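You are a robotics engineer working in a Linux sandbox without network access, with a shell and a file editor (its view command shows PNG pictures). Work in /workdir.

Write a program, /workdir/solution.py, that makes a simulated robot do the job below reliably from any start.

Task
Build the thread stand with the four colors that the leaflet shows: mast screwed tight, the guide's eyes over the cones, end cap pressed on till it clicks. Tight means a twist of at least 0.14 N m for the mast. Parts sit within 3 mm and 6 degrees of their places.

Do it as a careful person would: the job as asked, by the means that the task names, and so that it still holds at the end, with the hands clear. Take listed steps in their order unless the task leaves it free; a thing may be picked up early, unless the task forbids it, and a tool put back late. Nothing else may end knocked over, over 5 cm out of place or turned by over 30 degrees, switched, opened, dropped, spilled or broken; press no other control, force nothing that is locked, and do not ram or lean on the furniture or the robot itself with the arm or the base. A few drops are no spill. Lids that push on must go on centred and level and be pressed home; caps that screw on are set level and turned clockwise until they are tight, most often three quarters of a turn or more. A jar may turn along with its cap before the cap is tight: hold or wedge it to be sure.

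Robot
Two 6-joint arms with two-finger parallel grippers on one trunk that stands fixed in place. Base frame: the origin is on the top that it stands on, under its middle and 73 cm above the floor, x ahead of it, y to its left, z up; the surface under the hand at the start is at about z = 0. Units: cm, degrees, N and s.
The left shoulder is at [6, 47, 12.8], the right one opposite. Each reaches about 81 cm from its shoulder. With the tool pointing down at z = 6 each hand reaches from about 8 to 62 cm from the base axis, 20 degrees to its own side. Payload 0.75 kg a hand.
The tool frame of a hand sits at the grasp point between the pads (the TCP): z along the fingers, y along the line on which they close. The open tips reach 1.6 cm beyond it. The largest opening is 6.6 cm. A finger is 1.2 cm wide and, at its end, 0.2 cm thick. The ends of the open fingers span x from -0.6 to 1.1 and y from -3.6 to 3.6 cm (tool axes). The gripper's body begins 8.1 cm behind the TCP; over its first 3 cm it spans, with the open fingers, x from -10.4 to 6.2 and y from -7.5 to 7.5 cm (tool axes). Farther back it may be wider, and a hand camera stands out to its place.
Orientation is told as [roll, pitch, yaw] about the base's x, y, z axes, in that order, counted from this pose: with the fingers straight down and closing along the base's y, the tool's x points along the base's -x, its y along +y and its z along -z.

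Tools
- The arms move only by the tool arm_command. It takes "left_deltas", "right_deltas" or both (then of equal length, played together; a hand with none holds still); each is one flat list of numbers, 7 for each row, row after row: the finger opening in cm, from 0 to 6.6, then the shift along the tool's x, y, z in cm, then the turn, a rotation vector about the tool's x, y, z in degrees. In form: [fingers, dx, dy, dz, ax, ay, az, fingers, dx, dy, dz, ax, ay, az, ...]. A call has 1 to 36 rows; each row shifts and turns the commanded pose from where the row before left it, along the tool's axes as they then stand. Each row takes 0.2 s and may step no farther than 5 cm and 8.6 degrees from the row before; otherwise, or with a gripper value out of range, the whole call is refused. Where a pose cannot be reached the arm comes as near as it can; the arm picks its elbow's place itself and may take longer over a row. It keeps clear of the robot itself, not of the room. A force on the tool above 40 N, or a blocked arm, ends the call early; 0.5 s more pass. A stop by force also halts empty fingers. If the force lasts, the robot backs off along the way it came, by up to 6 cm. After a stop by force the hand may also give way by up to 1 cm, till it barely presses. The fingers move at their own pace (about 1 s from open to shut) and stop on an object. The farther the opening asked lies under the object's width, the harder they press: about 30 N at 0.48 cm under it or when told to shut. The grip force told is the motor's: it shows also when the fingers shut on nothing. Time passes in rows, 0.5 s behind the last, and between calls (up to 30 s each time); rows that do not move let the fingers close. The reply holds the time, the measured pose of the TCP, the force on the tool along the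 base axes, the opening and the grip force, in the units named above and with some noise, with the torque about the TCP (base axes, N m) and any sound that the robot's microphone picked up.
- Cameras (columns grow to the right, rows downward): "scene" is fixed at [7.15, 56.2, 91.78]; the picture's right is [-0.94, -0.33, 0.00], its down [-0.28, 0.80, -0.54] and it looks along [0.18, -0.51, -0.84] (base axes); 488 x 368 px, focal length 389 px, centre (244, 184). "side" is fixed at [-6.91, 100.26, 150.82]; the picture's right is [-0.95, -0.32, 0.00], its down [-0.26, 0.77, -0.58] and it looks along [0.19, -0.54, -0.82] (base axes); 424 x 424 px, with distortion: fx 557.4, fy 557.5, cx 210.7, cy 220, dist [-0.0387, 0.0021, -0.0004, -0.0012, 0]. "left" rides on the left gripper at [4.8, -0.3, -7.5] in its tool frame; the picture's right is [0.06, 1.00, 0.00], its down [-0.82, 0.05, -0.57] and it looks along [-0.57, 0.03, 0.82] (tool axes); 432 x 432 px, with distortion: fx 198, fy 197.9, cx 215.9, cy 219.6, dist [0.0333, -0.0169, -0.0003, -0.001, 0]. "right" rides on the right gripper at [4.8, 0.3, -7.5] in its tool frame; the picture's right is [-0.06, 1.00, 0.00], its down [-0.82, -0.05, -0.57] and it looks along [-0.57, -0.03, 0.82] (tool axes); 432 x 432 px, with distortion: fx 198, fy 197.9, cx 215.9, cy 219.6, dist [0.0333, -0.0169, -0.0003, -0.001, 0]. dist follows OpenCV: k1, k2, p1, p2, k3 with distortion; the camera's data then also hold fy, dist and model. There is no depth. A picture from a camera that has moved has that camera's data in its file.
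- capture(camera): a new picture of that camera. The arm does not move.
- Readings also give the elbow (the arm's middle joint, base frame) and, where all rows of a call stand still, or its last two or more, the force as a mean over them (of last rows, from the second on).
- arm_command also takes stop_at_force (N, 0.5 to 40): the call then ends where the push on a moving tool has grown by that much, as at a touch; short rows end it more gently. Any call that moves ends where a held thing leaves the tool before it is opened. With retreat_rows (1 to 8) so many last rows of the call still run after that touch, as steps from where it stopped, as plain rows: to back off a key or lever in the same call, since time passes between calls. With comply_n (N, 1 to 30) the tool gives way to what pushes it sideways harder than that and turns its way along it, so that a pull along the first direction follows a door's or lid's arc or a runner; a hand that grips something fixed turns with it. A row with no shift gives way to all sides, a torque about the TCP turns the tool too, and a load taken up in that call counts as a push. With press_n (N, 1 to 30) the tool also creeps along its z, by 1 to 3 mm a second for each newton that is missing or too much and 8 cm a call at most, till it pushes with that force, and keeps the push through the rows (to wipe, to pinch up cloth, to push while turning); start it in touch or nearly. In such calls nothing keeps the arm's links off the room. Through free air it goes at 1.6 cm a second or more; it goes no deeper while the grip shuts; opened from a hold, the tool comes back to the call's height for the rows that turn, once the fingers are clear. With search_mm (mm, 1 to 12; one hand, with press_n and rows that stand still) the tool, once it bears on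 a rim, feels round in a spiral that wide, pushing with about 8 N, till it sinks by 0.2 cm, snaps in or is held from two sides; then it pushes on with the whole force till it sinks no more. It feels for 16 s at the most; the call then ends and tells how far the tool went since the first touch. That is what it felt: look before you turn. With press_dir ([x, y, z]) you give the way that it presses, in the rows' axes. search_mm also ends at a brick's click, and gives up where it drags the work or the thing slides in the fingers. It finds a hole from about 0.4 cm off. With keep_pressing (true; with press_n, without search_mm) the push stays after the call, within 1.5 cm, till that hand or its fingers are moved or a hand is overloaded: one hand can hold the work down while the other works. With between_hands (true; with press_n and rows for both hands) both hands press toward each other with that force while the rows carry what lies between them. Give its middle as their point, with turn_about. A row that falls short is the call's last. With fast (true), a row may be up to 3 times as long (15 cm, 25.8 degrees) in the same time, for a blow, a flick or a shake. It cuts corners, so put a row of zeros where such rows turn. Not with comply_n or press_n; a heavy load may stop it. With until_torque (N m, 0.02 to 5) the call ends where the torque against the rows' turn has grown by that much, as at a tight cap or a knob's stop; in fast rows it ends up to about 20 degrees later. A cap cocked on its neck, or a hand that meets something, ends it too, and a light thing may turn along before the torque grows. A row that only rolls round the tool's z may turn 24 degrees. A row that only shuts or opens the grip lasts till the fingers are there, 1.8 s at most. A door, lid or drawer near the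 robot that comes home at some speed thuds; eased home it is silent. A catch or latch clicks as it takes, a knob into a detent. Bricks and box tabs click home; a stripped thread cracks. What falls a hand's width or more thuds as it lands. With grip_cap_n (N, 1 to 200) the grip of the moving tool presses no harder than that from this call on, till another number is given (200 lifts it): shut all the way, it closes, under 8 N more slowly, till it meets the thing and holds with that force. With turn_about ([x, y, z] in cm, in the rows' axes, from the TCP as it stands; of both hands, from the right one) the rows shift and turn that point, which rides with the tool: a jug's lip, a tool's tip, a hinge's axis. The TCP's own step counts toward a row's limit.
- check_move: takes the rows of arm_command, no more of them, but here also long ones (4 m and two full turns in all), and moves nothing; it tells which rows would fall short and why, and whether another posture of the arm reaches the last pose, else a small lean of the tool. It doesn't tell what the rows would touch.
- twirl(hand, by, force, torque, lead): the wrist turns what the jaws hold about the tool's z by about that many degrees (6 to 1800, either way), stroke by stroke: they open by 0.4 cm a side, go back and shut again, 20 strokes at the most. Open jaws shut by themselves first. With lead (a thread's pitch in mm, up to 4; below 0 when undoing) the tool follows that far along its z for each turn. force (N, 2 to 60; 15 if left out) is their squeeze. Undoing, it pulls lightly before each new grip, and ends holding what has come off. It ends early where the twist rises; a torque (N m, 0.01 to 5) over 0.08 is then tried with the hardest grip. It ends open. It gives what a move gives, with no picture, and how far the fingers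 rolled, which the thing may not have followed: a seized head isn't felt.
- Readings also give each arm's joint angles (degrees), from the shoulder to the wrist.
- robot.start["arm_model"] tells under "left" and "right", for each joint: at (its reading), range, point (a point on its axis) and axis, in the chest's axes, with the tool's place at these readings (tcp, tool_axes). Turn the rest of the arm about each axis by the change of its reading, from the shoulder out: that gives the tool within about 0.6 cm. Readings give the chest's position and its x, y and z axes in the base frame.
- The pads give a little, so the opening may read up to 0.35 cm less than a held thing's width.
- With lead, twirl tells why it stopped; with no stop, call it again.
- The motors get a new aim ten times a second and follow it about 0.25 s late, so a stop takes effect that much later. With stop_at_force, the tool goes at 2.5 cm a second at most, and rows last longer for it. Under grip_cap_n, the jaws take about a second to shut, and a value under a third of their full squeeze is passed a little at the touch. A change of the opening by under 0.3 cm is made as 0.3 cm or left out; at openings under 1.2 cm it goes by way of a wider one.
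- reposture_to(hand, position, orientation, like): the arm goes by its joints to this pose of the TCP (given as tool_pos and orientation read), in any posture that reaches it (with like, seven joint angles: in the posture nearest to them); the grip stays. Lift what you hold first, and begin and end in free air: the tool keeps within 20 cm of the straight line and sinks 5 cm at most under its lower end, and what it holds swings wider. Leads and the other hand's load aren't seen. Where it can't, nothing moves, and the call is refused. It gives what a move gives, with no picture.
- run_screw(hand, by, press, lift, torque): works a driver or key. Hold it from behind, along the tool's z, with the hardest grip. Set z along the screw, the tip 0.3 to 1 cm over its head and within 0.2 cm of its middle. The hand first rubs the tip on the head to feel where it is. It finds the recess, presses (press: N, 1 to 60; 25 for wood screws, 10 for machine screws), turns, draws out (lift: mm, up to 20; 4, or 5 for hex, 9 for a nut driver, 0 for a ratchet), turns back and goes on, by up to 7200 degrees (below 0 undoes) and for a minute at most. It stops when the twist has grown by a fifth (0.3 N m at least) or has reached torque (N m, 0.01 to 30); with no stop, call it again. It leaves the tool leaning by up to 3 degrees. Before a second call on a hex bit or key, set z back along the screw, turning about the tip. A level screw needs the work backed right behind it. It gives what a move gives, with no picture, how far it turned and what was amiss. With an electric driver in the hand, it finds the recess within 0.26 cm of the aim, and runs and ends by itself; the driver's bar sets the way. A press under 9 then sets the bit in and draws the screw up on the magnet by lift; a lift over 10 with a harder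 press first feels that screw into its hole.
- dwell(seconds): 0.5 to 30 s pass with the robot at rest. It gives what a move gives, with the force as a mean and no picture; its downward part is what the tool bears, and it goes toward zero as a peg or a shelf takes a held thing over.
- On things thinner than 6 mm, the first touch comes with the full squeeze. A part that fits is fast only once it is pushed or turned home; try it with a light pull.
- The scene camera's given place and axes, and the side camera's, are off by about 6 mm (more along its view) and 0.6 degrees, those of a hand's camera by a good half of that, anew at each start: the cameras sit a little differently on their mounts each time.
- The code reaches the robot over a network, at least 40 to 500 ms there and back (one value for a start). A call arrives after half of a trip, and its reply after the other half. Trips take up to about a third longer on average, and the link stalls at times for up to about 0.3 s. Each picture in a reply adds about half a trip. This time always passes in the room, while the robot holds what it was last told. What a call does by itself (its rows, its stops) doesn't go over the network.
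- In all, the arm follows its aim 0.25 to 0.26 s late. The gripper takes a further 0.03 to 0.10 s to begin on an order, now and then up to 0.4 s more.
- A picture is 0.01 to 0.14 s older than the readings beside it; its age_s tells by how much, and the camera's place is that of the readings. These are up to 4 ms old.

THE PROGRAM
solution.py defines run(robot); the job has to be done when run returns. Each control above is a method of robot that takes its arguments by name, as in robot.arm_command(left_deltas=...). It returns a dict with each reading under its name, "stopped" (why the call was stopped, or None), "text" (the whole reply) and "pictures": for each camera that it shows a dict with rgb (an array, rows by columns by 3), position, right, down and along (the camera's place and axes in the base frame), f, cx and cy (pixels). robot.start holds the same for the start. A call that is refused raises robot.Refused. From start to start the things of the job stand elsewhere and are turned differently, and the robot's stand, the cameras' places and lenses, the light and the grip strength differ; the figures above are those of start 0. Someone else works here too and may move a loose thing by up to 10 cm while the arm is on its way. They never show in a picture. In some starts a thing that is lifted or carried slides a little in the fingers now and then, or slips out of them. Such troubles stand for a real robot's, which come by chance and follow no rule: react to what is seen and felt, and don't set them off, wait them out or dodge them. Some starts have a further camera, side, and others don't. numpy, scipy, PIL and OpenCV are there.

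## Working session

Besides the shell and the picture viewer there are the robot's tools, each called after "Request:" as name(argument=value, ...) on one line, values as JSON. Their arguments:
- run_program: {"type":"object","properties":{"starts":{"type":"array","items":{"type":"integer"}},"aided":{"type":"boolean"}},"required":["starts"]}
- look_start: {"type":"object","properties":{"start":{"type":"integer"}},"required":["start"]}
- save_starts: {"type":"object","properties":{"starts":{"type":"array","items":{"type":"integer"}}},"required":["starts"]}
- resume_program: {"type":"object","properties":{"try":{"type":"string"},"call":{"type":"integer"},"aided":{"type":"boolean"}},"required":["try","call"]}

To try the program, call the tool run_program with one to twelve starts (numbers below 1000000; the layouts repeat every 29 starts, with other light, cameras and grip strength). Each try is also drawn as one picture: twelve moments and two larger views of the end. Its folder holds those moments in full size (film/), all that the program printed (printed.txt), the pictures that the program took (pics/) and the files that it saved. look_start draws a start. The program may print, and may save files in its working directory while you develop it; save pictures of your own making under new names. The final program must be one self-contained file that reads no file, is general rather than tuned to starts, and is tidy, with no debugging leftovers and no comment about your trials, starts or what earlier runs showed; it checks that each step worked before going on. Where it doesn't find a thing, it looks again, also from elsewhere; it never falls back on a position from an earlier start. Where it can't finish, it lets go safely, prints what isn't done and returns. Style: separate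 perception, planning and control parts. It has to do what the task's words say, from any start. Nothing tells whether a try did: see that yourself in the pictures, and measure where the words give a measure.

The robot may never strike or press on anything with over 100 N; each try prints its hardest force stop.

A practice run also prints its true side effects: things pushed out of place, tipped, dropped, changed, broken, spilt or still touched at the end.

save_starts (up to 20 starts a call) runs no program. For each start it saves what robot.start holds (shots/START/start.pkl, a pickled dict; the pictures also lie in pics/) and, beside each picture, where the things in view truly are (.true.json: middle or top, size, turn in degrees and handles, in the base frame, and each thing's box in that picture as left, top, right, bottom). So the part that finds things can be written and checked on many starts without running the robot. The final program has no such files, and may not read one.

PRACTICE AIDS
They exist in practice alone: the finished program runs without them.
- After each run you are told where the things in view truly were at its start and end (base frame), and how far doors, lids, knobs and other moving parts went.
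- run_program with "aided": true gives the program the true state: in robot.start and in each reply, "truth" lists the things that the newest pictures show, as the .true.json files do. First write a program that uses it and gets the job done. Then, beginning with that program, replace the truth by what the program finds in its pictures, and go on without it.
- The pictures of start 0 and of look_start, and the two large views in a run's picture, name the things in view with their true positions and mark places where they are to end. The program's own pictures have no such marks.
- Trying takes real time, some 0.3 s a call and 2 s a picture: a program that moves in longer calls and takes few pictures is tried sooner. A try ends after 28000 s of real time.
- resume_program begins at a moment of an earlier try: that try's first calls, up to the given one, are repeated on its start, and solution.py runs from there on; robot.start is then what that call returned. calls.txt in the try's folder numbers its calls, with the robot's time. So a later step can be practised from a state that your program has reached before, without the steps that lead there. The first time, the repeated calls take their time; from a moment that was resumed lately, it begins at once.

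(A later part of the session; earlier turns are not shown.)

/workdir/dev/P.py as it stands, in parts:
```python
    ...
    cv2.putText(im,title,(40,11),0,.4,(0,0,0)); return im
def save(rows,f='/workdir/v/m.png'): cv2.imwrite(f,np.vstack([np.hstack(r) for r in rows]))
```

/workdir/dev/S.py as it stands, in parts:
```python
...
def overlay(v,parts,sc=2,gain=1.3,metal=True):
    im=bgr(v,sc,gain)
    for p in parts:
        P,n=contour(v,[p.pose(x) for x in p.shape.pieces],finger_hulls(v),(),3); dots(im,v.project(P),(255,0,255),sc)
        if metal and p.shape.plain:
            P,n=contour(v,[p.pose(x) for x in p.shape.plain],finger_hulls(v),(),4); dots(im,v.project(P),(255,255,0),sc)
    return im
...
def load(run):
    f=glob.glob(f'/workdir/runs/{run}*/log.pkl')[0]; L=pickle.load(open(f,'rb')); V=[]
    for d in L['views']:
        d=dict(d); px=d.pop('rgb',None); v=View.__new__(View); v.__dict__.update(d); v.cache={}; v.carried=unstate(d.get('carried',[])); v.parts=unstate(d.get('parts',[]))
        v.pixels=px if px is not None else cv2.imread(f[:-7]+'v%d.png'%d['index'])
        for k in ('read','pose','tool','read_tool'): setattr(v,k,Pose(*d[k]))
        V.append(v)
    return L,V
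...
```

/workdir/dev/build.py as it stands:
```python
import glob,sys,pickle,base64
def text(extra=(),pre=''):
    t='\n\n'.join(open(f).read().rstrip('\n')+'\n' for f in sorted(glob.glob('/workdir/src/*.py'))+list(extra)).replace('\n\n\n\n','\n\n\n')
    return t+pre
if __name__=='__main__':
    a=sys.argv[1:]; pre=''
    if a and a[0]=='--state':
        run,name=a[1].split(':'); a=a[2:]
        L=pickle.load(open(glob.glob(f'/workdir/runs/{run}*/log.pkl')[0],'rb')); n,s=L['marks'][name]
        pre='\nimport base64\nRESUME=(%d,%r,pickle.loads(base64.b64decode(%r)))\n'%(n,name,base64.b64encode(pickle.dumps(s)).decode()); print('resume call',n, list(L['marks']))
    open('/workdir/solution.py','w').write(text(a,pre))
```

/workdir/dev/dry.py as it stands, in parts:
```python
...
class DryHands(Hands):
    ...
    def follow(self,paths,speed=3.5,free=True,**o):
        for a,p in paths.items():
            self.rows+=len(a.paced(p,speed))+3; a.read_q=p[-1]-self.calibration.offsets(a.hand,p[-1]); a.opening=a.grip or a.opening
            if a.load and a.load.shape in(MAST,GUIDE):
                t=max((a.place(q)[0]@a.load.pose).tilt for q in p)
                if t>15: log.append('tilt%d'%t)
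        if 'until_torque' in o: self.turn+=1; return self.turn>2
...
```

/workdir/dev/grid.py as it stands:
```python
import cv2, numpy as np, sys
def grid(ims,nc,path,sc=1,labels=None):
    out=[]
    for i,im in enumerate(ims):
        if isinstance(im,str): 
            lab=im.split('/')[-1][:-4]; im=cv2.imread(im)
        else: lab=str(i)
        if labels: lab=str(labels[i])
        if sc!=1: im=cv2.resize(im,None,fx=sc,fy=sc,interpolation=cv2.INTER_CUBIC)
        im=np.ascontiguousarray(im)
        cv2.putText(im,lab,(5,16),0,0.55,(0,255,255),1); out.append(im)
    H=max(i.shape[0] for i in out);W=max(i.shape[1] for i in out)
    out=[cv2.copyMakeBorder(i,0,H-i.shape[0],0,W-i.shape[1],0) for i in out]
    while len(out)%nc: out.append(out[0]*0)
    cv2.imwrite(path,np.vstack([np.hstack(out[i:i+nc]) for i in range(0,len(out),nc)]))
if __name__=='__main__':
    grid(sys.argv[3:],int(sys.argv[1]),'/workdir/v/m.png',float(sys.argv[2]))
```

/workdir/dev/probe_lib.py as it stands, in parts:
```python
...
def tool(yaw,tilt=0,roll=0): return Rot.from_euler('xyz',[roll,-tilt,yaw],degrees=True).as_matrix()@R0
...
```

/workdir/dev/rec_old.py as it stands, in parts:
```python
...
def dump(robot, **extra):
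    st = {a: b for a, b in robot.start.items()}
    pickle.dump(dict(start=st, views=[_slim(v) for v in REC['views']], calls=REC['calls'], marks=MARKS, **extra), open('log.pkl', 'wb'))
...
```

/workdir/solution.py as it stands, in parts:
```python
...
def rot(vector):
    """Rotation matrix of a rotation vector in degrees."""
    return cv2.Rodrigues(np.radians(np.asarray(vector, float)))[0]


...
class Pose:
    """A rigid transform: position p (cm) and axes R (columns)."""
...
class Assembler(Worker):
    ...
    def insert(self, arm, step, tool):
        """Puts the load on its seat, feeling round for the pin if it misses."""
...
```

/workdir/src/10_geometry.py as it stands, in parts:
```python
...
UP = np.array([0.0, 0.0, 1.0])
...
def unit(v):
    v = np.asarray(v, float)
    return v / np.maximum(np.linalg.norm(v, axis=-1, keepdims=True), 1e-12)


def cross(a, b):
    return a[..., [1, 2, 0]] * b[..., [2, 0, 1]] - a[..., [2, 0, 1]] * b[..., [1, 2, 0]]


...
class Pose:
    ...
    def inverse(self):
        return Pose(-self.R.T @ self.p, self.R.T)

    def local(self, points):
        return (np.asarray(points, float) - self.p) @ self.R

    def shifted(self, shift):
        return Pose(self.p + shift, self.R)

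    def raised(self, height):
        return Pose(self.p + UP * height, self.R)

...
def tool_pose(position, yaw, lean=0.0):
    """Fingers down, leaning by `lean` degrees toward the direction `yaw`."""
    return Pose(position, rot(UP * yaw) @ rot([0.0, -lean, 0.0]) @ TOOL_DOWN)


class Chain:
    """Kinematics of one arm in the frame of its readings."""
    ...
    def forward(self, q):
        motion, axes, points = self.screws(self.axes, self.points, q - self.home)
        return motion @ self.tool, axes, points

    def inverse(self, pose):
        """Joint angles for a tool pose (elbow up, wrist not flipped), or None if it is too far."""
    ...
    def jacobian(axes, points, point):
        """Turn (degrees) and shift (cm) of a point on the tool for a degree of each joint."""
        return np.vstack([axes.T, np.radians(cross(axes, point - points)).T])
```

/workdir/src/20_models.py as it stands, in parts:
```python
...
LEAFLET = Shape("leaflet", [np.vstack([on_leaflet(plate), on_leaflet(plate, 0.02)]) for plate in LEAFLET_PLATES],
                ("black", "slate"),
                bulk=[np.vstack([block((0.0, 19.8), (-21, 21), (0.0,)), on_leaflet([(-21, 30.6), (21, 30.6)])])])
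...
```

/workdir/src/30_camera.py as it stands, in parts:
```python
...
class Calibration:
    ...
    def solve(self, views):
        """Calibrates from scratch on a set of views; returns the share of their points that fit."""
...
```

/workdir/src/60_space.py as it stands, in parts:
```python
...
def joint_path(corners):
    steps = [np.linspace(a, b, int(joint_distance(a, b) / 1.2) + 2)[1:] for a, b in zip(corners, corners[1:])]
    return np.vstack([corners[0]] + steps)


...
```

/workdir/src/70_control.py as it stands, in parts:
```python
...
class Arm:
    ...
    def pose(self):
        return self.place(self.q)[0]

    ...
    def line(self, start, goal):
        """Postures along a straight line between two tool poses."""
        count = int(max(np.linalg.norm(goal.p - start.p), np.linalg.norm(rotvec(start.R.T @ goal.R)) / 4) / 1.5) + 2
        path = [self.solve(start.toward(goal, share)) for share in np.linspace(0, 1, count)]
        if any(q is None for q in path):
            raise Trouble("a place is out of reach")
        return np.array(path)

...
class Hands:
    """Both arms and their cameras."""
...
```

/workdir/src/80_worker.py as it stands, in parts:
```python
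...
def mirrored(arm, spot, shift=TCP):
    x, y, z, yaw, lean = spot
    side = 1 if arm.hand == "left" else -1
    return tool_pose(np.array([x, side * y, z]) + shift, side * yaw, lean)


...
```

```bash
cd /workdir; cat > dev/t48.py <<'E'
from S import *
run='026_start12'
log=pickle.load(open(f'/workdir/runs/{run}/exp.pkl','rb')); st=pickle.load(open(f'/workdir/runs/023_{run[4:]}/log.pkl','rb'))['start']
for a,h in enumerate(('left','right')):
    ch=Chain(st,h); q0=ch.inverse(tool_pose((40,16*(1-2*a),27),-40*(1-2*a))); tool,axes,pts=ch.forward(q0)
    rad=unit((tool.p-ch.shoulder)*[1,1,0]); B=np.array([rad,cross(UP,rad),UP])
    J=B@Chain.jacobian(axes,pts,tool.p)[3:]; J2=B@Chain.jacobian(axes,pts,tool([0,0,19]))[3:]
    for tag in dict.fromkeys(x[0] for x in log):
        e=np.array([x[1][-1]-x[2][a] for x in log if x[0]==tag]); print(a,'%-9s'%tag,'mean',(e@J.T).mean(0),'std',(e@J.T).std(0),'foot',(e@J2.T).std(0),'joints',e.std(0))
for x in log[:8]+log[36:50]: print(x[0],x[2][0],x[2][1])
E
cd dev; python3 t48.py
```

```text
0 dither    mean [-0.11 -0.16  0.97] std [0.04 0.05 0.11] foot [0.06 0.07 0.11] joints [0.06 0.14 0.34 0.1  0.22 0.11]
0 then0     mean [-0.11 -0.16  0.96] std [0.04 0.05 0.11] foot [0.06 0.06 0.11] joints [0.06 0.14 0.34 0.1  0.21 0.11]
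0 dither+0  mean [-0.02 -0.22  0.96] std [0.06 0.06 0.15] foot [0.09 0.06 0.15] joints [0.08 0.17 0.39 0.07 0.18 0.11]
0 tiny      mean [ 0.08 -0.26  0.85] std [0.01 0.01 0.09] foot [0.04 0.02 0.09] joints [0.01 0.05 0.18 0.04 0.08 0.04]
0 tiny5     mean [ 0.1  -0.26  0.71] std [0.02 0.   0.04] foot [0.02 0.01 0.04] joints [0.01 0.02 0.06 0.03 0.06 0.05]
0 small     mean [ 0.11 -0.26  0.75] std [0.01 0.02 0.03] foot [0.03 0.03 0.03] joints [0.02 0.03 0.08 0.02 0.07 0.02]
0 away      mean [-0.25 -0.12  1.44] std [0.07 0.05 0.12] foot [0.11 0.06 0.12] joints [0.1  0.2  0.46 0.17 0.23 0.18]
0 ramp      mean [ 0.38 -0.41  0.5 ] std [0.06 0.08 0.07] foot [0.09 0.1  0.07] joints [0.12 0.15 0.22 0.17 0.14 0.11]
0 ramp+0    mean [ 0.4  -0.43  0.62] std [0.06 0.08 0.06] foot [0.08 0.11 0.06] joints [0.1  0.1  0.18 0.19 0.18 0.12]
0 slow      mean [ 0.38 -0.47  0.73] std [0.05 0.07 0.03] foot [0.06 0.1  0.03] joints [0.11 0.11 0.2  0.17 0.11 0.13]
1 dither    mean [-0.06 -0.1   1.01] std [0.08 0.06 0.14] foot [0.1  0.06 0.14] joints [0.09 0.23 0.52 0.09 0.26 0.07]
1 then0     mean [-0.06 -0.1   1.  ] std [0.08 0.06 0.13] foot [0.1  0.06 0.13] joints [0.09 0.22 0.51 0.09 0.26 0.06]
1 dither+0  mean [0.16 0.03 0.96] std [0.08 0.08 0.07] foot [0.1  0.09 0.07] joints [0.09 0.23 0.4  0.09 0.2  0.14]
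1 tiny      mean [0.26 0.09 0.86] std [0.02 0.01 0.02] foot [0.03 0.02 0.02] joints [0.02 0.02 0.05 0.05 0.05 0.01]
1 tiny5     mean [0.29 0.08 0.83] std [0.01 0.01 0.03] foot [0.02 0.01 0.03] joints [0.01 0.08 0.07 0.   0.06 0.01]
1 small     mean [0.31 0.06 0.7 ] std [0.01 0.02 0.03] foot [0.03 0.03 0.03] joints [0.02 0.02 0.05 0.02 0.04 0.02]
1 away      mean [-0.04 -0.08  1.17] std [0.07 0.07 0.07] foot [0.09 0.07 0.07] joints [0.12 0.25 0.46 0.15 0.35 0.13]
1 ramp      mean [0.6  0.2  0.49] std [0.06 0.04 0.03] foot [0.08 0.06 0.03] joints [0.06 0.16 0.29 0.12 0.17 0.1 ]
1 ramp+0    mean [0.63 0.16 0.36] std [0.06 0.07 0.04] foot [0.08 0.08 0.04] joints [0.09 0.2  0.36 0.11 0.26 0.1 ]
1 slow      mean [0.68 0.22 0.34] std [0.06 0.07 0.05] foot [0.1  0.08 0.05] joints [0.08 0.16 0.28 0.09 0.21 0.09]
dither [-0.29  0.96 -0.16  0.24  0.47 -0.29] [-0.08  0.69  0.41  0.23 -0.02 -0.18]
then0 [-0.29  1.01 -0.26  0.24  0.52 -0.29] [-0.08  0.7   0.37  0.23  0.   -0.18]
dither [-0.16  1.04  0.14  0.03  0.1  -0.22] [ 0.04  0.97  0.35  0.15  0.15 -0.09]
then0 [-0.16  1.04  0.11  0.03  0.13 -0.22] [ 0.04  0.97  0.35  0.15  0.15 -0.09]
dither [-0.22  1.05  0.43  0.15  0.1  -0.14] [ 0.18  1.03  0.16  0.04  0.19 -0.08]
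then0 [-0.22  1.05  0.4   0.15  0.12 -0.14] [ 0.18  1.04  0.13  0.04  0.22 -0.08]
dither [-0.28  0.86  0.92 -0.06 -0.19 -0.17] [ 0.1   0.99  0.42  0.14 -0.03 -0.13]
then0 [-0.26  0.88  0.82 -0.06 -0.11 -0.15] [ 0.09  0.99  0.39  0.14  0.   -0.14]
tiny [-0.37  0.13  1.9   0.03 -0.65 -0.33] [-0.08 -0.4   2.42 -0.08 -0.74 -0.57]
tiny [-0.35  0.19  1.74  0.03 -0.55 -0.31] [-0.08 -0.44  2.45 -0.08 -0.83 -0.56]
tiny [-0.35  0.21  1.41  0.03 -0.44 -0.31] [-0.08 -0.44  2.44 -0.09 -0.92 -0.57]
tiny [-0.36  0.22  1.35  0.13 -0.4  -0.39] [-0.07 -0.46  2.47 -0.09 -0.93 -0.56]
tiny [-0.36  0.24  1.29  0.13 -0.35 -0.39] [-0.07 -0.46  2.47 -0.09 -0.93 -0.56]
tiny [-0.37  0.17  1.38  0.12 -0.47 -0.4 ] [-0.07 -0.45  2.44 -0.09 -0.91 -0.56]
tiny [-0.37  0.1   1.47  0.12 -0.49 -0.4 ] [-0.07 -0.45  2.44 -0.09 -0.91 -0.56]
tiny [-0.37  0.11  1.44  0.12 -0.47 -0.4 ] [-0.09 -0.41  2.38 -0.09 -0.89 -0.58]
tiny [-0.37  0.11  1.41  0.12 -0.44 -0.4 ] [-0.05 -0.4   2.34 -0.19 -0.86 -0.56]
tiny [-0.37  0.12  1.37  0.12 -0.42 -0.4 ] [-0.04 -0.41  2.34 -0.19 -0.85 -0.56]
tiny [-0.37  0.13  1.34  0.12 -0.39 -0.4 ] [-0.05 -0.43  2.37 -0.19 -0.86 -0.57]
tiny [-0.37  0.14  1.31  0.12 -0.37 -0.4 ] [-0.04 -0.45  2.4  -0.19 -0.87 -0.56]
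tiny5 [-0.38  0.06  1.43  0.12 -0.51 -0.41] [-0.03 -0.48  2.47 -0.19 -0.9  -0.55]
tiny5 [-0.42  0.07  1.37  0.22 -0.47 -0.42] [-0.03 -0.51  2.6  -0.19 -1.   -0.55]
```

```bash
cd /workdir; cat > dev/exp3.py <<'E'
import pickle
def steer(arm,q,point,w):
    tool,axes,joints=arm.chain.forward(q); w=np.array(w,float)
    return w[:,None]*np.linalg.pinv(Chain.jacobian(axes,joints,tool(point))[3:]*w)
VAR={'A':([0,1,1,1,1,0],[0,1,1,1,1,0],1.0,True),'B':([0,1,1,1,1,0],[0,1,1,1,1,0],.65,True),'C':([0,1,1,1,1,0],[0,.02,.02,1,1,0],.8,True),
     'D':([1,1,1,.02,.02,0],[0,.02,.02,1,1,0],.8,False),'E':([1,1,1,.02,.02,0],[1,.02,.02,1,1,0],.8,False)}
def run(robot):
    H=Hands(robot); a=H.left; log=[]; rng=np.random.default_rng(1)
    H.follow({x:joint_path([x.q,x.solve(mirrored(x,(24,28,33,-35,0)))]) for x in H.arms})
    H.follow({a:joint_path([a.q,a.solve(tool_pose((17,5,28),-60))])})
    for rep in range(2):
      for spot,foot,lean in(((17,-7,24),19.6,8),((17,-7,12),2.4,10),((17,11,12),2.4,10),((17,3,25),1.5,5)):
        for name,(wv,wl,gain,centre) in VAR.items():
          for k in range(2):
            top=tool_pose(np.array(spot)+rng.uniform(-1,1,3),-70,lean); point=top.local(top.p-UP*foot); goal=top(point)
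            H.follow({a:a.line(a.pose,top.raised(3).shifted(rng.uniform(-.3,.3,3)))})
            q=a.solve(top); down=steer(a,q,point,wv)@-UP
            a.play=a.PLAY.copy(); H.follow({a:np.array([a.q,q-1.6*down,q-.6*down])},1.0); T=[]
            if centre: a.way[[0,5]]=0
            for n in range(12):
                miss=a.pose(point)-goal
                if miss[2]<-.55: T.append((miss,0)); break
                dz=0 if np.hypot(*miss[:2])>.1 and -.05<miss[2]<.4 and sum(t[1]==0 for t in T)<3 else .25
                T.append((miss,dz)); step=steer(a,a.q,point,wv)@(-UP*dz); L=steer(a,a.q,point,wl); Jm=Chain.jacobian(*a.chain.forward(a.q)[1:],a.pose(point))[3:]
                side=-gain*miss*[1,1,0]
                if wl[1]<.5: w=np.array(wl)*(np.array(wl)>.5); step=step+w*(np.linalg.pinv(Jm[:2]*w)@side[:2])
                else: step=step+L@side
                a.play=a.PLAY.copy(); H.follow({a:np.array([a.q,a.q+step])},2.0)
            log.append((name,spot,T,unit((goal-a.chain.shoulder)*[1,1,0]))); pickle.dump(log,open('exp.pkl','wb'))
E
python3 dev/build.py dev/exp3.py
```

```text
(no output)
```

Request:
run_program(starts=[12,9])

```text
start 12: the program crashed; ended at 5 s after 2 calls; force stops 0; side effects: none; picture: runs/027_start12/film.png
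truly, at the start (base frame, cm): cone stand base middle [29.8, 2.0, 4.8], turned -90.0 degrees; cone holder middle [26.0, 24.0, 3.0], turned -90.0 degrees; cone holder middle [42.1, 43.2, 3.0], turned 26.0 degrees; cone holder middle [35.5, 22.0, 3.0], turned -144.0 degrees; cone holder middle [46.2, 25.2, 3.0], turned -173.0 degrees; blue thread cone middle [38.5, -28.1, 6.1], turned -62.0 degrees; white thread cone middle [26.0, -19.5, 6.1], turned -90.0 degrees; black thread cone middle [38.6, -38.5, 6.1], turned -50.0 degrees; beige thread cone middle [34.3, -18.1, 6.1], turned 76.0 degrees; thread guide middle [43.2, 2.0, 1.6], turned -90.0 degrees; mast middle [27.0, 41.8, 13.8], turned -90.0 degrees; end cap middle [47.3, 32.9, 1.9], turned -36.0 degrees; red thread cone middle [26.0, -28.5, 6.1], turned -90.0 degrees; green work board middle [34.5, 2.0, 0.5], turned -90.0 degrees; peg block middle [27.0, 41.8, 2.5], turned -90.0 degrees; leaflet middle [62.1, 6.5, 13.3], turned -93.0 degrees
truly, at the end (base frame, cm): cone stand base middle [29.8, 2.0, 4.8], turned -90.0 degrees; cone holder middle [26.0, 24.0, 3.0], turned -90.0 degrees; cone holder middle [42.1, 43.2, 3.0], turned 26.0 degrees; cone holder middle [35.5, 22.0, 3.0], turned -144.0 degrees; cone holder middle [46.2, 25.2, 3.0], turned -173.0 degrees; blue thread cone middle [38.5, -28.1, 6.1], turned -62.0 degrees; white thread cone middle [26.0, -19.5, 6.1], turned -90.0 degrees; black thread cone middle [38.6, -38.5, 6.1], turned -50.0 degrees; beige thread cone middle [34.3, -18.1, 6.1], turned 76.0 degrees; thread guide middle [43.2, 2.0, 1.6], turned -90.0 degrees; mast middle [27.0, 41.8, 13.8], turned -90.0 degrees; end cap middle [47.3, 32.9, 1.9], turned -36.0 degrees; red thread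 cone middle [26.0, -28.5, 6.1], turned -90.0 degrees; green work board middle [34.5, 2.0, 0.5], turned -90.0 degrees
Traceback (most recent call last):
  File "solution.py", line 2149, in run
    H.follow({a:a.line(a.pose,top.raised(3).shifted(rng.uniform(-.3,.3,3)))})
                ~~~~~~^^^^^^^^^^^^^^^^^^^^^^^^^^^^^^^^^^^^^^^^^^^^^^^^^^^^^
  File "solution.py", line 1606, in line
    raise Trouble("a place is out of reach")
<run_path>.Trouble: a place is out of reach

start 9: the program crashed; ended at 5 s after 2 calls; force stops 0; side effects: none; picture: runs/027_start9/film.png
truly, at the start (base frame, cm): cone stand base middle [29.8, 7.0, 4.8], turned -90.0 degrees; cone holder middle [26.0, 29.0, 3.0], turned -90.0 degrees; cone holder middle [26.0, 37.8, 3.0], turned -90.0 degrees; cone holder middle [35.3, 27.0, 3.0], turned 11.0 degrees; cone holder middle [43.0, 51.4, 3.0], turned -91.0 degrees; blue thread cone middle [33.3, -25.0, 6.1], turned -2.0 degrees; white thread cone middle [47.4, -17.2, 6.1], turned 55.0 degrees; black thread cone middle [44.3, -25.6, 6.1], turned -172.0 degrees; beige thread cone middle [35.0, -14.5, 6.1], turned -90.0 degrees; thread guide middle [43.2, 7.0, 1.6], turned -90.0 degrees; mast middle [27.0, 46.8, 13.8], turned -90.0 degrees; end cap middle [40.0, 43.1, 1.9], turned -10.0 degrees; green work board middle [34.5, 7.0, 0.5], turned -90.0 degrees; leaflet middle [59.9, 22.9, 13.3], turned -88.0 degrees; red thread cone middle [26.0, -23.5, 6.1], turned -90.0 degrees; peg block middle [27.0, 46.8, 2.5], turned -90.0 degrees
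truly, at the end (base frame, cm): cone stand base middle [29.8, 7.0, 4.8], turned -90.0 degrees; cone holder middle [26.0, 29.0, 3.0], turned -90.0 degrees; cone holder middle [26.0, 37.8, 3.0], turned -90.0 degrees; cone holder middle [35.3, 27.0, 3.0], turned 11.0 degrees; cone holder middle [43.0, 51.4, 3.0], turned -91.0 degrees; blue thread cone middle [33.3, -25.0, 6.1], turned -2.0 degrees; white thread cone middle [47.4, -17.2, 6.1], turned 55.0 degrees; black thread cone middle [44.3, -25.6, 6.1], turned -172.0 degrees; beige thread cone middle [35.0, -14.5, 6.1], turned -90.0 degrees; thread guide middle [43.2, 7.0, 1.6], turned -90.0 degrees; mast middle [27.0, 46.8, 13.8], turned -90.0 degrees; end cap middle [40.0, 43.1, 1.9], turned -10.0 degrees; red thread cone middle [26.0, -23.5, 6.1], turned -90.0 degrees; green work board middle [34.5, 7.0, 0.5], turned -90.0 degrees
Traceback (most recent call last):
  File "solution.py", line 2149, in run
    H.follow({a:a.line(a.pose,top.raised(3).shifted(rng.uniform(-.3,.3,3)))})
                ~~~~~~^^^^^^^^^^^^^^^^^^^^^^^^^^^^^^^^^^^^^^^^^^^^^^^^^^^^^
  File "solution.py", line 1606, in line
    raise Trouble("a place is out of reach")
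<run_path>.Trouble: a place is out of reach
```

```bash
cd /workdir; sed -i 's/((17,-7,24),19.6,8),((17,-7,12),2.4,10),((17,11,12),2.4,10),((17,3,25),1.5,5)/((17,-1,22),19.6,10),((17,-7,12),2.4,10),((17,11,12),2.4,10),((17,3,25),1.5,8)/' dev/exp3.py; cat > dev/fake.py <<'E'
import sys,pickle,runpy,os,numpy as np
from scipy.spatial.transform import Rotation
os.chdir('/tmp'); G=runpy.run_path('/workdir/solution.py'); Pose,rot,Chain,TD=G['Pose'],G['rot'],G['Chain'],G['TOOL_DOWN']
class R:
    class Refused(Exception): pass
    def __init__(s):
        s.start=pickle.load(open('/workdir/runs/023_start12/log.pkl','rb'))['start']; s.st=dict(s.start); s.ch={h:Chain(s.start,h) for h in('left','right')}; s.n=0; s.t=0
        s.cmd={h:c.forward(np.array(s.st[h+'_joint angles'])[Chain.JOINTS]+G['Arm'].SAG)[0] for h,c in s.ch.items()}
    def arm_command(s,**k):
        s.n+=1
        for h,c in s.ch.items():
            for r in np.reshape(k.get(h+'_deltas',[]),(-1,7)):
                assert np.linalg.norm(r[1:4])<=5 and np.linalg.norm(r[4:])<=8.6; s.cmd[h]=s.cmd[h]@Pose(r[1:4],rot(r[4:]))
            q=c.inverse(s.cmd[h])-G['Arm'].SAG; p=c.forward(q)[0]
            s.st[h+'_tool_pos']=p.p; s.st[h+'_orientation']=Rotation.from_matrix(p.R@TD).as_euler('xyz',degrees=True); s.st[h+'_joint angles']=np.insert(q,2,0)
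        s.t+=.6+.2*max(len(k.get(h+'_deltas',[])) for h in s.ch)/7
        return dict(s.st,stopped=None)
r=R(); G['run'](r); print(r.n,r.t)
E
python3 dev/build.py dev/exp3.py; python3 dev/fake.py
```

```text
406 458.4000000000012
```

Request:
run_program(starts=[12,9])

```text
start 12: the program ran to its end; ended at 805 s after 628 calls; force stops 0; side effects: none; picture: runs/028_start12/film.png
truly, at the start (base frame, cm): cone stand base middle [29.8, 2.0, 4.8], turned -90.0 degrees; cone holder middle [26.0, 24.0, 3.0], turned -90.0 degrees; cone holder middle [42.1, 43.2, 3.0], turned 26.0 degrees; cone holder middle [35.5, 22.0, 3.0], turned -144.0 degrees; cone holder middle [46.2, 25.2, 3.0], turned -173.0 degrees; blue thread cone middle [38.5, -28.1, 6.1], turned -62.0 degrees; white thread cone middle [26.0, -19.5, 6.1], turned -90.0 degrees; black thread cone middle [38.6, -38.5, 6.1], turned -50.0 degrees; beige thread cone middle [34.3, -18.1, 6.1], turned 76.0 degrees; thread guide middle [43.2, 2.0, 1.6], turned -90.0 degrees; mast middle [27.0, 41.8, 13.8], turned -90.0 degrees; end cap middle [47.3, 32.9, 1.9], turned -36.0 degrees; red thread cone middle [26.0, -28.5, 6.1], turned -90.0 degrees; green work board middle [34.5, 2.0, 0.5], turned -90.0 degrees; peg block middle [27.0, 41.8, 2.5], turned -90.0 degrees; leaflet middle [62.1, 6.5, 13.3], turned -93.0 degrees
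truly, at the end (base frame, cm): cone stand base middle [29.8, 2.0, 4.8], turned -90.0 degrees; cone holder middle [26.0, 24.0, 3.0], turned -90.0 degrees; cone holder middle [42.1, 43.2, 3.0], turned 26.0 degrees; cone holder middle [35.5, 22.0, 3.0], turned -144.0 degrees; cone holder middle [46.2, 25.2, 3.0], turned -173.0 degrees; blue thread cone middle [38.5, -28.1, 6.1], turned -62.0 degrees; white thread cone middle [26.0, -19.5, 6.1], turned -90.0 degrees; black thread cone middle [38.6, -38.5, 6.1], turned -50.0 degrees; beige thread cone middle [34.3, -18.1, 6.1], turned 76.0 degrees; thread guide middle [43.2, 2.0, 1.6], turned -90.0 degrees; mast middle [27.0, 41.8, 13.8], turned -90.0 degrees; end cap middle [47.3, 32.9, 1.9], turned -36.0 degrees; red thread cone middle [26.0, -28.5, 6.1], turned -90.0 degrees; green work board middle [34.5, 2.0, 0.5], turned -90.0 degrees

start 9: the program ran to its end; ended at 719 s after 672 calls; force stops 0; side effects: none; picture: runs/028_start9/film.png
truly, at the start (base frame, cm): cone stand base middle [29.8, 7.0, 4.8], turned -90.0 degrees; cone holder middle [26.0, 29.0, 3.0], turned -90.0 degrees; cone holder middle [26.0, 37.8, 3.0], turned -90.0 degrees; cone holder middle [35.3, 27.0, 3.0], turned 11.0 degrees; cone holder middle [43.0, 51.4, 3.0], turned -91.0 degrees; blue thread cone middle [33.3, -25.0, 6.1], turned -2.0 degrees; white thread cone middle [47.4, -17.2, 6.1], turned 55.0 degrees; black thread cone middle [44.3, -25.6, 6.1], turned -172.0 degrees; beige thread cone middle [35.0, -14.5, 6.1], turned -90.0 degrees; thread guide middle [43.2, 7.0, 1.6], turned -90.0 degrees; mast middle [27.0, 46.8, 13.8], turned -90.0 degrees; end cap middle [40.0, 43.1, 1.9], turned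 -10.0 degrees; green work board middle [34.5, 7.0, 0.5], turned -90.0 degrees; leaflet middle [59.9, 22.9, 13.3], turned -88.0 degrees; red thread cone middle [26.0, -23.5, 6.1], turned -90.0 degrees; peg block middle [27.0, 46.8, 2.5], turned -90.0 degrees
truly, at the end (base frame, cm): cone stand base middle [29.8, 7.0, 4.8], turned -90.0 degrees; cone holder middle [26.0, 29.0, 3.0], turned -90.0 degrees; cone holder middle [26.0, 37.8, 3.0], turned -90.0 degrees; cone holder middle [35.3, 27.0, 3.0], turned 11.0 degrees; cone holder middle [43.0, 51.4, 3.0], turned -91.0 degrees; blue thread cone middle [33.3, -25.0, 6.1], turned -2.0 degrees; white thread cone middle [47.4, -17.2, 6.1], turned 55.0 degrees; black thread cone middle [44.3, -25.6, 6.1], turned -172.0 degrees; beige thread cone middle [35.0, -14.5, 6.1], turned -90.0 degrees; thread guide middle [43.2, 7.0, 1.6], turned -90.0 degrees; mast middle [27.0, 46.8, 13.8], turned -90.0 degrees; end cap middle [40.0, 43.1, 1.9], turned -10.0 degrees; red thread cone middle [26.0, -23.5, 6.1], turned -90.0 degrees; green work board middle [34.5, 7.0, 0.5], turned -90.0 degrees
```

```bash
cd /workdir; cat > dev/t49.py <<'E'
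from S import *
log=sum([pickle.load(open(f,'rb')) for f in glob.glob(f'/workdir/runs/{sys.argv[1]}*/exp.pkl')],[])
for name in dict.fromkeys(x[0] for x in log):
  for spot in list(dict.fromkeys(x[1] for x in log))+[None]:
    X=[];lag=[];first=[];n=[];A=[]
    for nm,sp,T,rad in log:
        if nm!=name or spot not in(sp,None): continue
        B=np.array([rad,cross(UP,rad),UP]); M=np.array([B@t[0] for t in T]); dz=np.array([t[1] for t in T]); first.append(M[0]); n.append(len(T))
        i=np.argmax(M[:,2]<-.1); 
        if i>0: s=(M[i-1,2]+.1)/(M[i-1,2]-M[i,2]); X.append(M[i-1]+s*(M[i]-M[i-1]))
        lag+=list(np.diff(M[:,2])+dz[:-1]); A+=list(M[1:,:2])
    X=np.array(X); r=np.hypot(X[:,0],X[:,1]); first=np.array(first)
    print(name,spot,'cross rms',np.sqrt((X[:,:2]**2).mean(0)),'<.1: %.2f max %.2f'%((r<.1).mean(),r.max()),'all',np.sqrt(np.mean(np.square(A),0)),'lag %.2f %.2f max %.2f'%(np.mean(lag),np.std(lag),max(lag)),'first',first.mean(0),first.std(0),'n %.1f'%np.mean(n))
E
cd dev; python3 t49.py 028
```

```text
A (17, -1, 22) cross rms [0.11 0.12] <.1: 0.12 max 0.25 all [0.21 0.11] lag -0.03 0.20 max 0.40 first [0.09 0.02 0.58] [0.09 0.08 0.15] n 6.6
A (17, -7, 12) cross rms [0.06 0.02] <.1: 0.88 max 0.11 all [0.13 0.06] lag -0.00 0.23 max 0.61 first [ 0.01 -0.02  0.52] [0.06 0.12 0.19] n 7.8
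A (17, 11, 12) cross rms [0.04 0.05] <.1: 1.00 max 0.08 all [0.07 0.07] lag -0.02 0.11 max 0.28 first [ 0.04 -0.03  0.41] [0.09 0.08 0.06] n 5.6
A (17, 3, 25) cross rms [0.06 0.04] <.1: 0.88 max 0.12 all [0.08 0.06] lag -0.02 0.12 max 0.24 first [-0.02 -0.01  0.53] [0.12 0.11 0.09] n 7.4
A None cross rms [0.07 0.07] <.1: 0.72 max 0.25 all [0.13 0.08] lag -0.02 0.17 max 0.61 first [ 0.03 -0.01  0.51] [0.1  0.1  0.14] n 6.8
B (17, -1, 22) cross rms [0.08 0.1 ] <.1: 0.50 max 0.21 all [0.14 0.13] lag -0.03 0.15 max 0.38 first [0.   0.01 0.63] [0.1  0.13 0.13] n 7.6
B (17, -7, 12) cross rms [0.06 0.06] <.1: 0.75 max 0.13 all [0.11 0.07] lag -0.02 0.19 max 0.46 first [-0.05  0.04  0.65] [0.06 0.09 0.16] n 6.9
B (17, 11, 12) cross rms [0.05 0.04] <.1: 1.00 max 0.09 all [0.08 0.06] lag -0.02 0.10 max 0.20 first [-0.06  0.07  0.4 ] [0.04 0.11 0.1 ] n 5.6
B (17, 3, 25) cross rms [0.04 0.05] <.1: 0.75 max 0.12 all [0.06 0.08] lag -0.01 0.11 max 0.22 first [-0.01 -0.13  0.56] [0.03 0.13 0.04] n 6.2
B None cross rms [0.06 0.07] <.1: 0.75 max 0.21 all [0.1  0.09] lag -0.02 0.14 max 0.46 first [-0.03 -0.    0.56] [0.07 0.14 0.15] n 6.6
C (17, -1, 22) cross rms [0.17 0.06] <.1: 0.25 max 0.29 all [0.14 0.09] lag -0.04 0.14 max 0.25 first [ 0.06 -0.02  0.64] [0.09 0.12 0.11] n 6.6
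C (17, -7, 12) cross rms [0.05 0.04] <.1: 0.88 max 0.11 all [0.09 0.06] lag -0.02 0.15 max 0.24 first [-0.03  0.08  0.63] [0.08 0.09 0.22] n 6.4
C (17, 11, 12) cross rms [0.06 0.04] <.1: 0.75 max 0.13 all [0.06 0.06] lag -0.01 0.08 max 0.15 first [ 0.01 -0.04  0.42] [0.06 0.07 0.08] n 5.8
C (17, 3, 25) cross rms [0.07 0.05] <.1: 0.88 max 0.14 all [0.07 0.05] lag -0.01 0.13 max 0.28 first [0.01 0.02 0.53] [0.07 0.07 0.1 ] n 6.2
C None cross rms [0.1  0.05] <.1: 0.69 max 0.29 all [0.1  0.07] lag -0.02 0.13 max 0.28 first [0.01 0.01 0.55] [0.08 0.1  0.16] n 6.2
D (17, -1, 22) cross rms [0.12 0.04] <.1: 0.50 max 0.24 all [0.17 0.09] lag -0.02 0.12 max 0.25 first [ 0.4  -0.    0.94] [0.14 0.07 0.13] n 9.5
D (17, -7, 12) cross rms [0.06 0.04] <.1: 0.75 max 0.12 all [0.09 0.06] lag -0.01 0.14 max 0.27 first [ 0.22 -0.03  1.11] [0.1  0.09 0.11] n 8.6
D (17, 11, 12) cross rms [0.08 0.03] <.1: 0.75 max 0.13 all [0.08 0.06] lag -0.01 0.10 max 0.15 first [0.22 0.03 0.6 ] [0.08 0.05 0.11] n 6.9
D (17, 3, 25) cross rms [0.05 0.05] <.1: 0.88 max 0.13 all [0.06 0.06] lag -0.02 0.14 max 0.22 first [0.04 0.   0.64] [0.1  0.11 0.12] n 6.5
D None cross rms [0.08 0.04] <.1: 0.72 max 0.24 all [0.11 0.07] lag -0.02 0.12 max 0.27 first [ 0.22 -0.    0.82] [0.17 0.08 0.24] n 7.9
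E (17, -1, 22) cross rms [0.06 0.04] <.1: 0.88 max 0.10 all [0.15 0.08] lag -0.01 0.13 max 0.30 first [ 0.32 -0.03  0.85] [0.1  0.15 0.12] n 8.6
E (17, -7, 12) cross rms [0.04 0.06] <.1: 0.88 max 0.12 all [0.08 0.09] lag 0.00 0.15 max 0.28 first [0.2  0.1  0.99] [0.05 0.09 0.14] n 9.2
E (17, 11, 12) cross rms [0.06 0.05] <.1: 0.75 max 0.14 all [0.09 0.08] lag -0.01 0.09 max 0.23 first [ 0.15 -0.04  0.61] [0.08 0.03 0.09] n 7.2
E (17, 3, 25) cross rms [0.06 0.03] <.1: 0.88 max 0.10 all [0.07 0.06] lag -0.03 0.11 max 0.19 first [-0.02 -0.    0.63] [0.05 0.08 0.11] n 6.6
E None cross rms [0.05 0.05] <.1: 0.84 max 0.14 all [0.1  0.08] lag -0.01 0.13 max 0.30 first [0.16 0.01 0.77] [0.14 0.11 0.2 ] n 7.9
```

```bash
cd /workdir; awk '/STEP 9/{f=1} f' runs/023_start12/note.txt | grep -v '^   \|travelled' | cut -c1-170 | sed -n 34,52p;  grep -v '^  #' runs/023_start12/note.txt | awk '/STEP 9/{f=1} f' | grep -A18 STOCK | head -20 | cut -c1-120; cat > dev/t50.py <<'E'
from S import *
L,V=load(sys.argv[1]); ims=[]
for i in sys.argv[2:]:
    v=V[int(i)]; im=overlay(v,[p for p in v.parts+v.carried if p.shape is not LEAFLET],1.5,1.2); cv2.putText(im,i,(5,20),0,.7,(0,255,255),2); ims.append(im)
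while len(ims)%3: ims.append(ims[0]*0)
cv2.imwrite('/workdir/v/m.png',np.vstack([np.hstack(ims[i:i+3]) for i in range(0,len(ims),3)]))
E
cd dev; python3 t50.py 023_start12 79 80 82 84 85 86
```

```text
 refit base v85 1 p[29.94  1.99  0.92] t0.0/-74 y-89.7 moved [-0. -0.  0.] 1.00/40 
 refit mast v85 1 p[33.49  2.    3.81] t0.1/-71 y-89.7 moved [-0.03 -0.01  0.06] 0.93/62 
  #414 776.5s  l n3 [30.65, 1.62, 29.04] [1.9, -29.9, -0.6] F[4.2, -14.6, 6.6] T[0.18, 0.01, 0.11] g1.08/33 
  #415 777.6s  l n1 [30.62, 1.76, 28.62] [1.7, -30.1, -1.0] F[3.9, -13.3, 6.0] T[0.16, -0.01, 0.1] g1.08/33 
 settled 1 [-0.01 -0.03  0.02]
  #416 779.5s  l n5 [30.66, 1.74, 27.4] [1.3, -30.3, -0.4] F[3.2, -12.3, 5.1] T[0.19, 0.09, 0.11] g1.08/33 
  #417 781.0s  l n3 [30.69, 1.72, 26.97] [1.3, -30.4, -0.4] F[3.8, -12.3, 5.6] T[0.18, 0.01, 0.16] g1.08/34 
  #418 782.8s  l n4 [30.73, 1.75, 25.64] [1.1, -30.5, -0.4] F[4.5, -12.9, 5.3] T[0.19, 0.03, 0.07] g1.08/33 
THREAD True foot [ 0.11 -0.04  0.02] entry 2.55
  #419 784.0s  l n2 [30.74, 1.76, 25.67] [1.1, -30.6, -0.4] F[-0.3, -1.6, -1.3] T[0.0, 0.12, 0.04] g1.08/33 
  #420 785.5s  l n2 [30.84, 1.78, 25.73] [1.1, -30.9, -0.4] F[2.1, -4.3, 1.1] T[0.13, 0.15, 0.07] g2.58/0 
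  #421 787.6s  l n6 [27.78, 1.76, 31.01] [0.9, -30.9, 0.1] F[-2.7, 11.3, -7.0] T[-0.15, 0.0, -0.13] g2.58/0 
 refit thread guide v86 1 p[33.5   1.97 23.76] t0.0/-67 y-89.7 moved [0. 0. 0.] 0.46/140 0.52/162 FAILED
TROUBLE the thread guide is not where it was put ['do', 'fit', 'outer', 'insert', 'release']
  #423 789.4s {'grip_cap_n': 200} l n1 [27.73, 1.73, 31.09] [0.9, -31.0, 0.1] F[-2.3, 10.5, -6.2] T[-0.18, 0.0, -0.1] g2.58/0 r n1 [24.32, -36.36, 33.43] [1.8, 0.4, 16.3]
SURVEY 0
  #424 792.9s  l n13 [24.97, 36.22, 33.3] [0.8, -1.5, -21.4] F[3.4, -3.1, 3.6] T[-0.01, -0.2, 0.0] g2.58/0 
  #425 795.4s  l n8 [27.21, 17.06, 31.6] [0.3, 0.6, -36.4] F[-4.6, 5.5, -3.3] T[0.17, 0.08, 0.04] g6.59/0 
  #426 797.9s  r n8 [27.35, -17.12, 31.57] [1.0, 1.5, 31.7] F[-5.0, -5.5, -5.5] T[-0.01, 0.08, 0.02] g6.55/0 
STOCK 14 board [34.57  2.02  0.18] 
   leaflet p[52.15  7.11  0.01] t0.0/72 y-2.9 
   base p[29.97  1.99  0.89] t0.0/-61 y-89.6 
   peg block p[26.96 41.72  0.85] t0.0/49 y-179.9 
   red cone p[ 26.19 -28.53   0.9 ] t0.0/104 y0.0 
   end cap p[47.34 32.93  0.9 ] t4.7/-166 y0.1 
   cone holder p[27.45 13.21  2.56] t0.3/-21 y-3.1 
   cone holder p[27.47  5.71  2.55] t0.3/-20 y-51.3 
   cone holder p[27.53 -1.82  2.58] t0.4/-23 y-22.6 
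   cone holder p[27.59 -9.32  2.47] t0.8/143 y-14.5 
   blue cone p[27.21 13.43  2.82] t0.2/111 y79.0 
   white cone p[27.44  5.77  2.93] t0.3/-145 y23.2 
   black cone p[27.34 -1.69  2.89] t0.5/-78 y59.8 
   beige cone p[27.54 -9.44  2.95] t0.3/-144 y7.3 
   mast p[33.52  2.01  3.79] t0.1/-69 y-89.6
TROUBLE there is no thread guide that can be brought to its seat ['outer', 'persist', 'do', 'fit', 'grasp']
SURVEY 1
 travelled right [-0.   -0.18  0.05]
 travelled left [-0.25  0.13  0.26]
--
```

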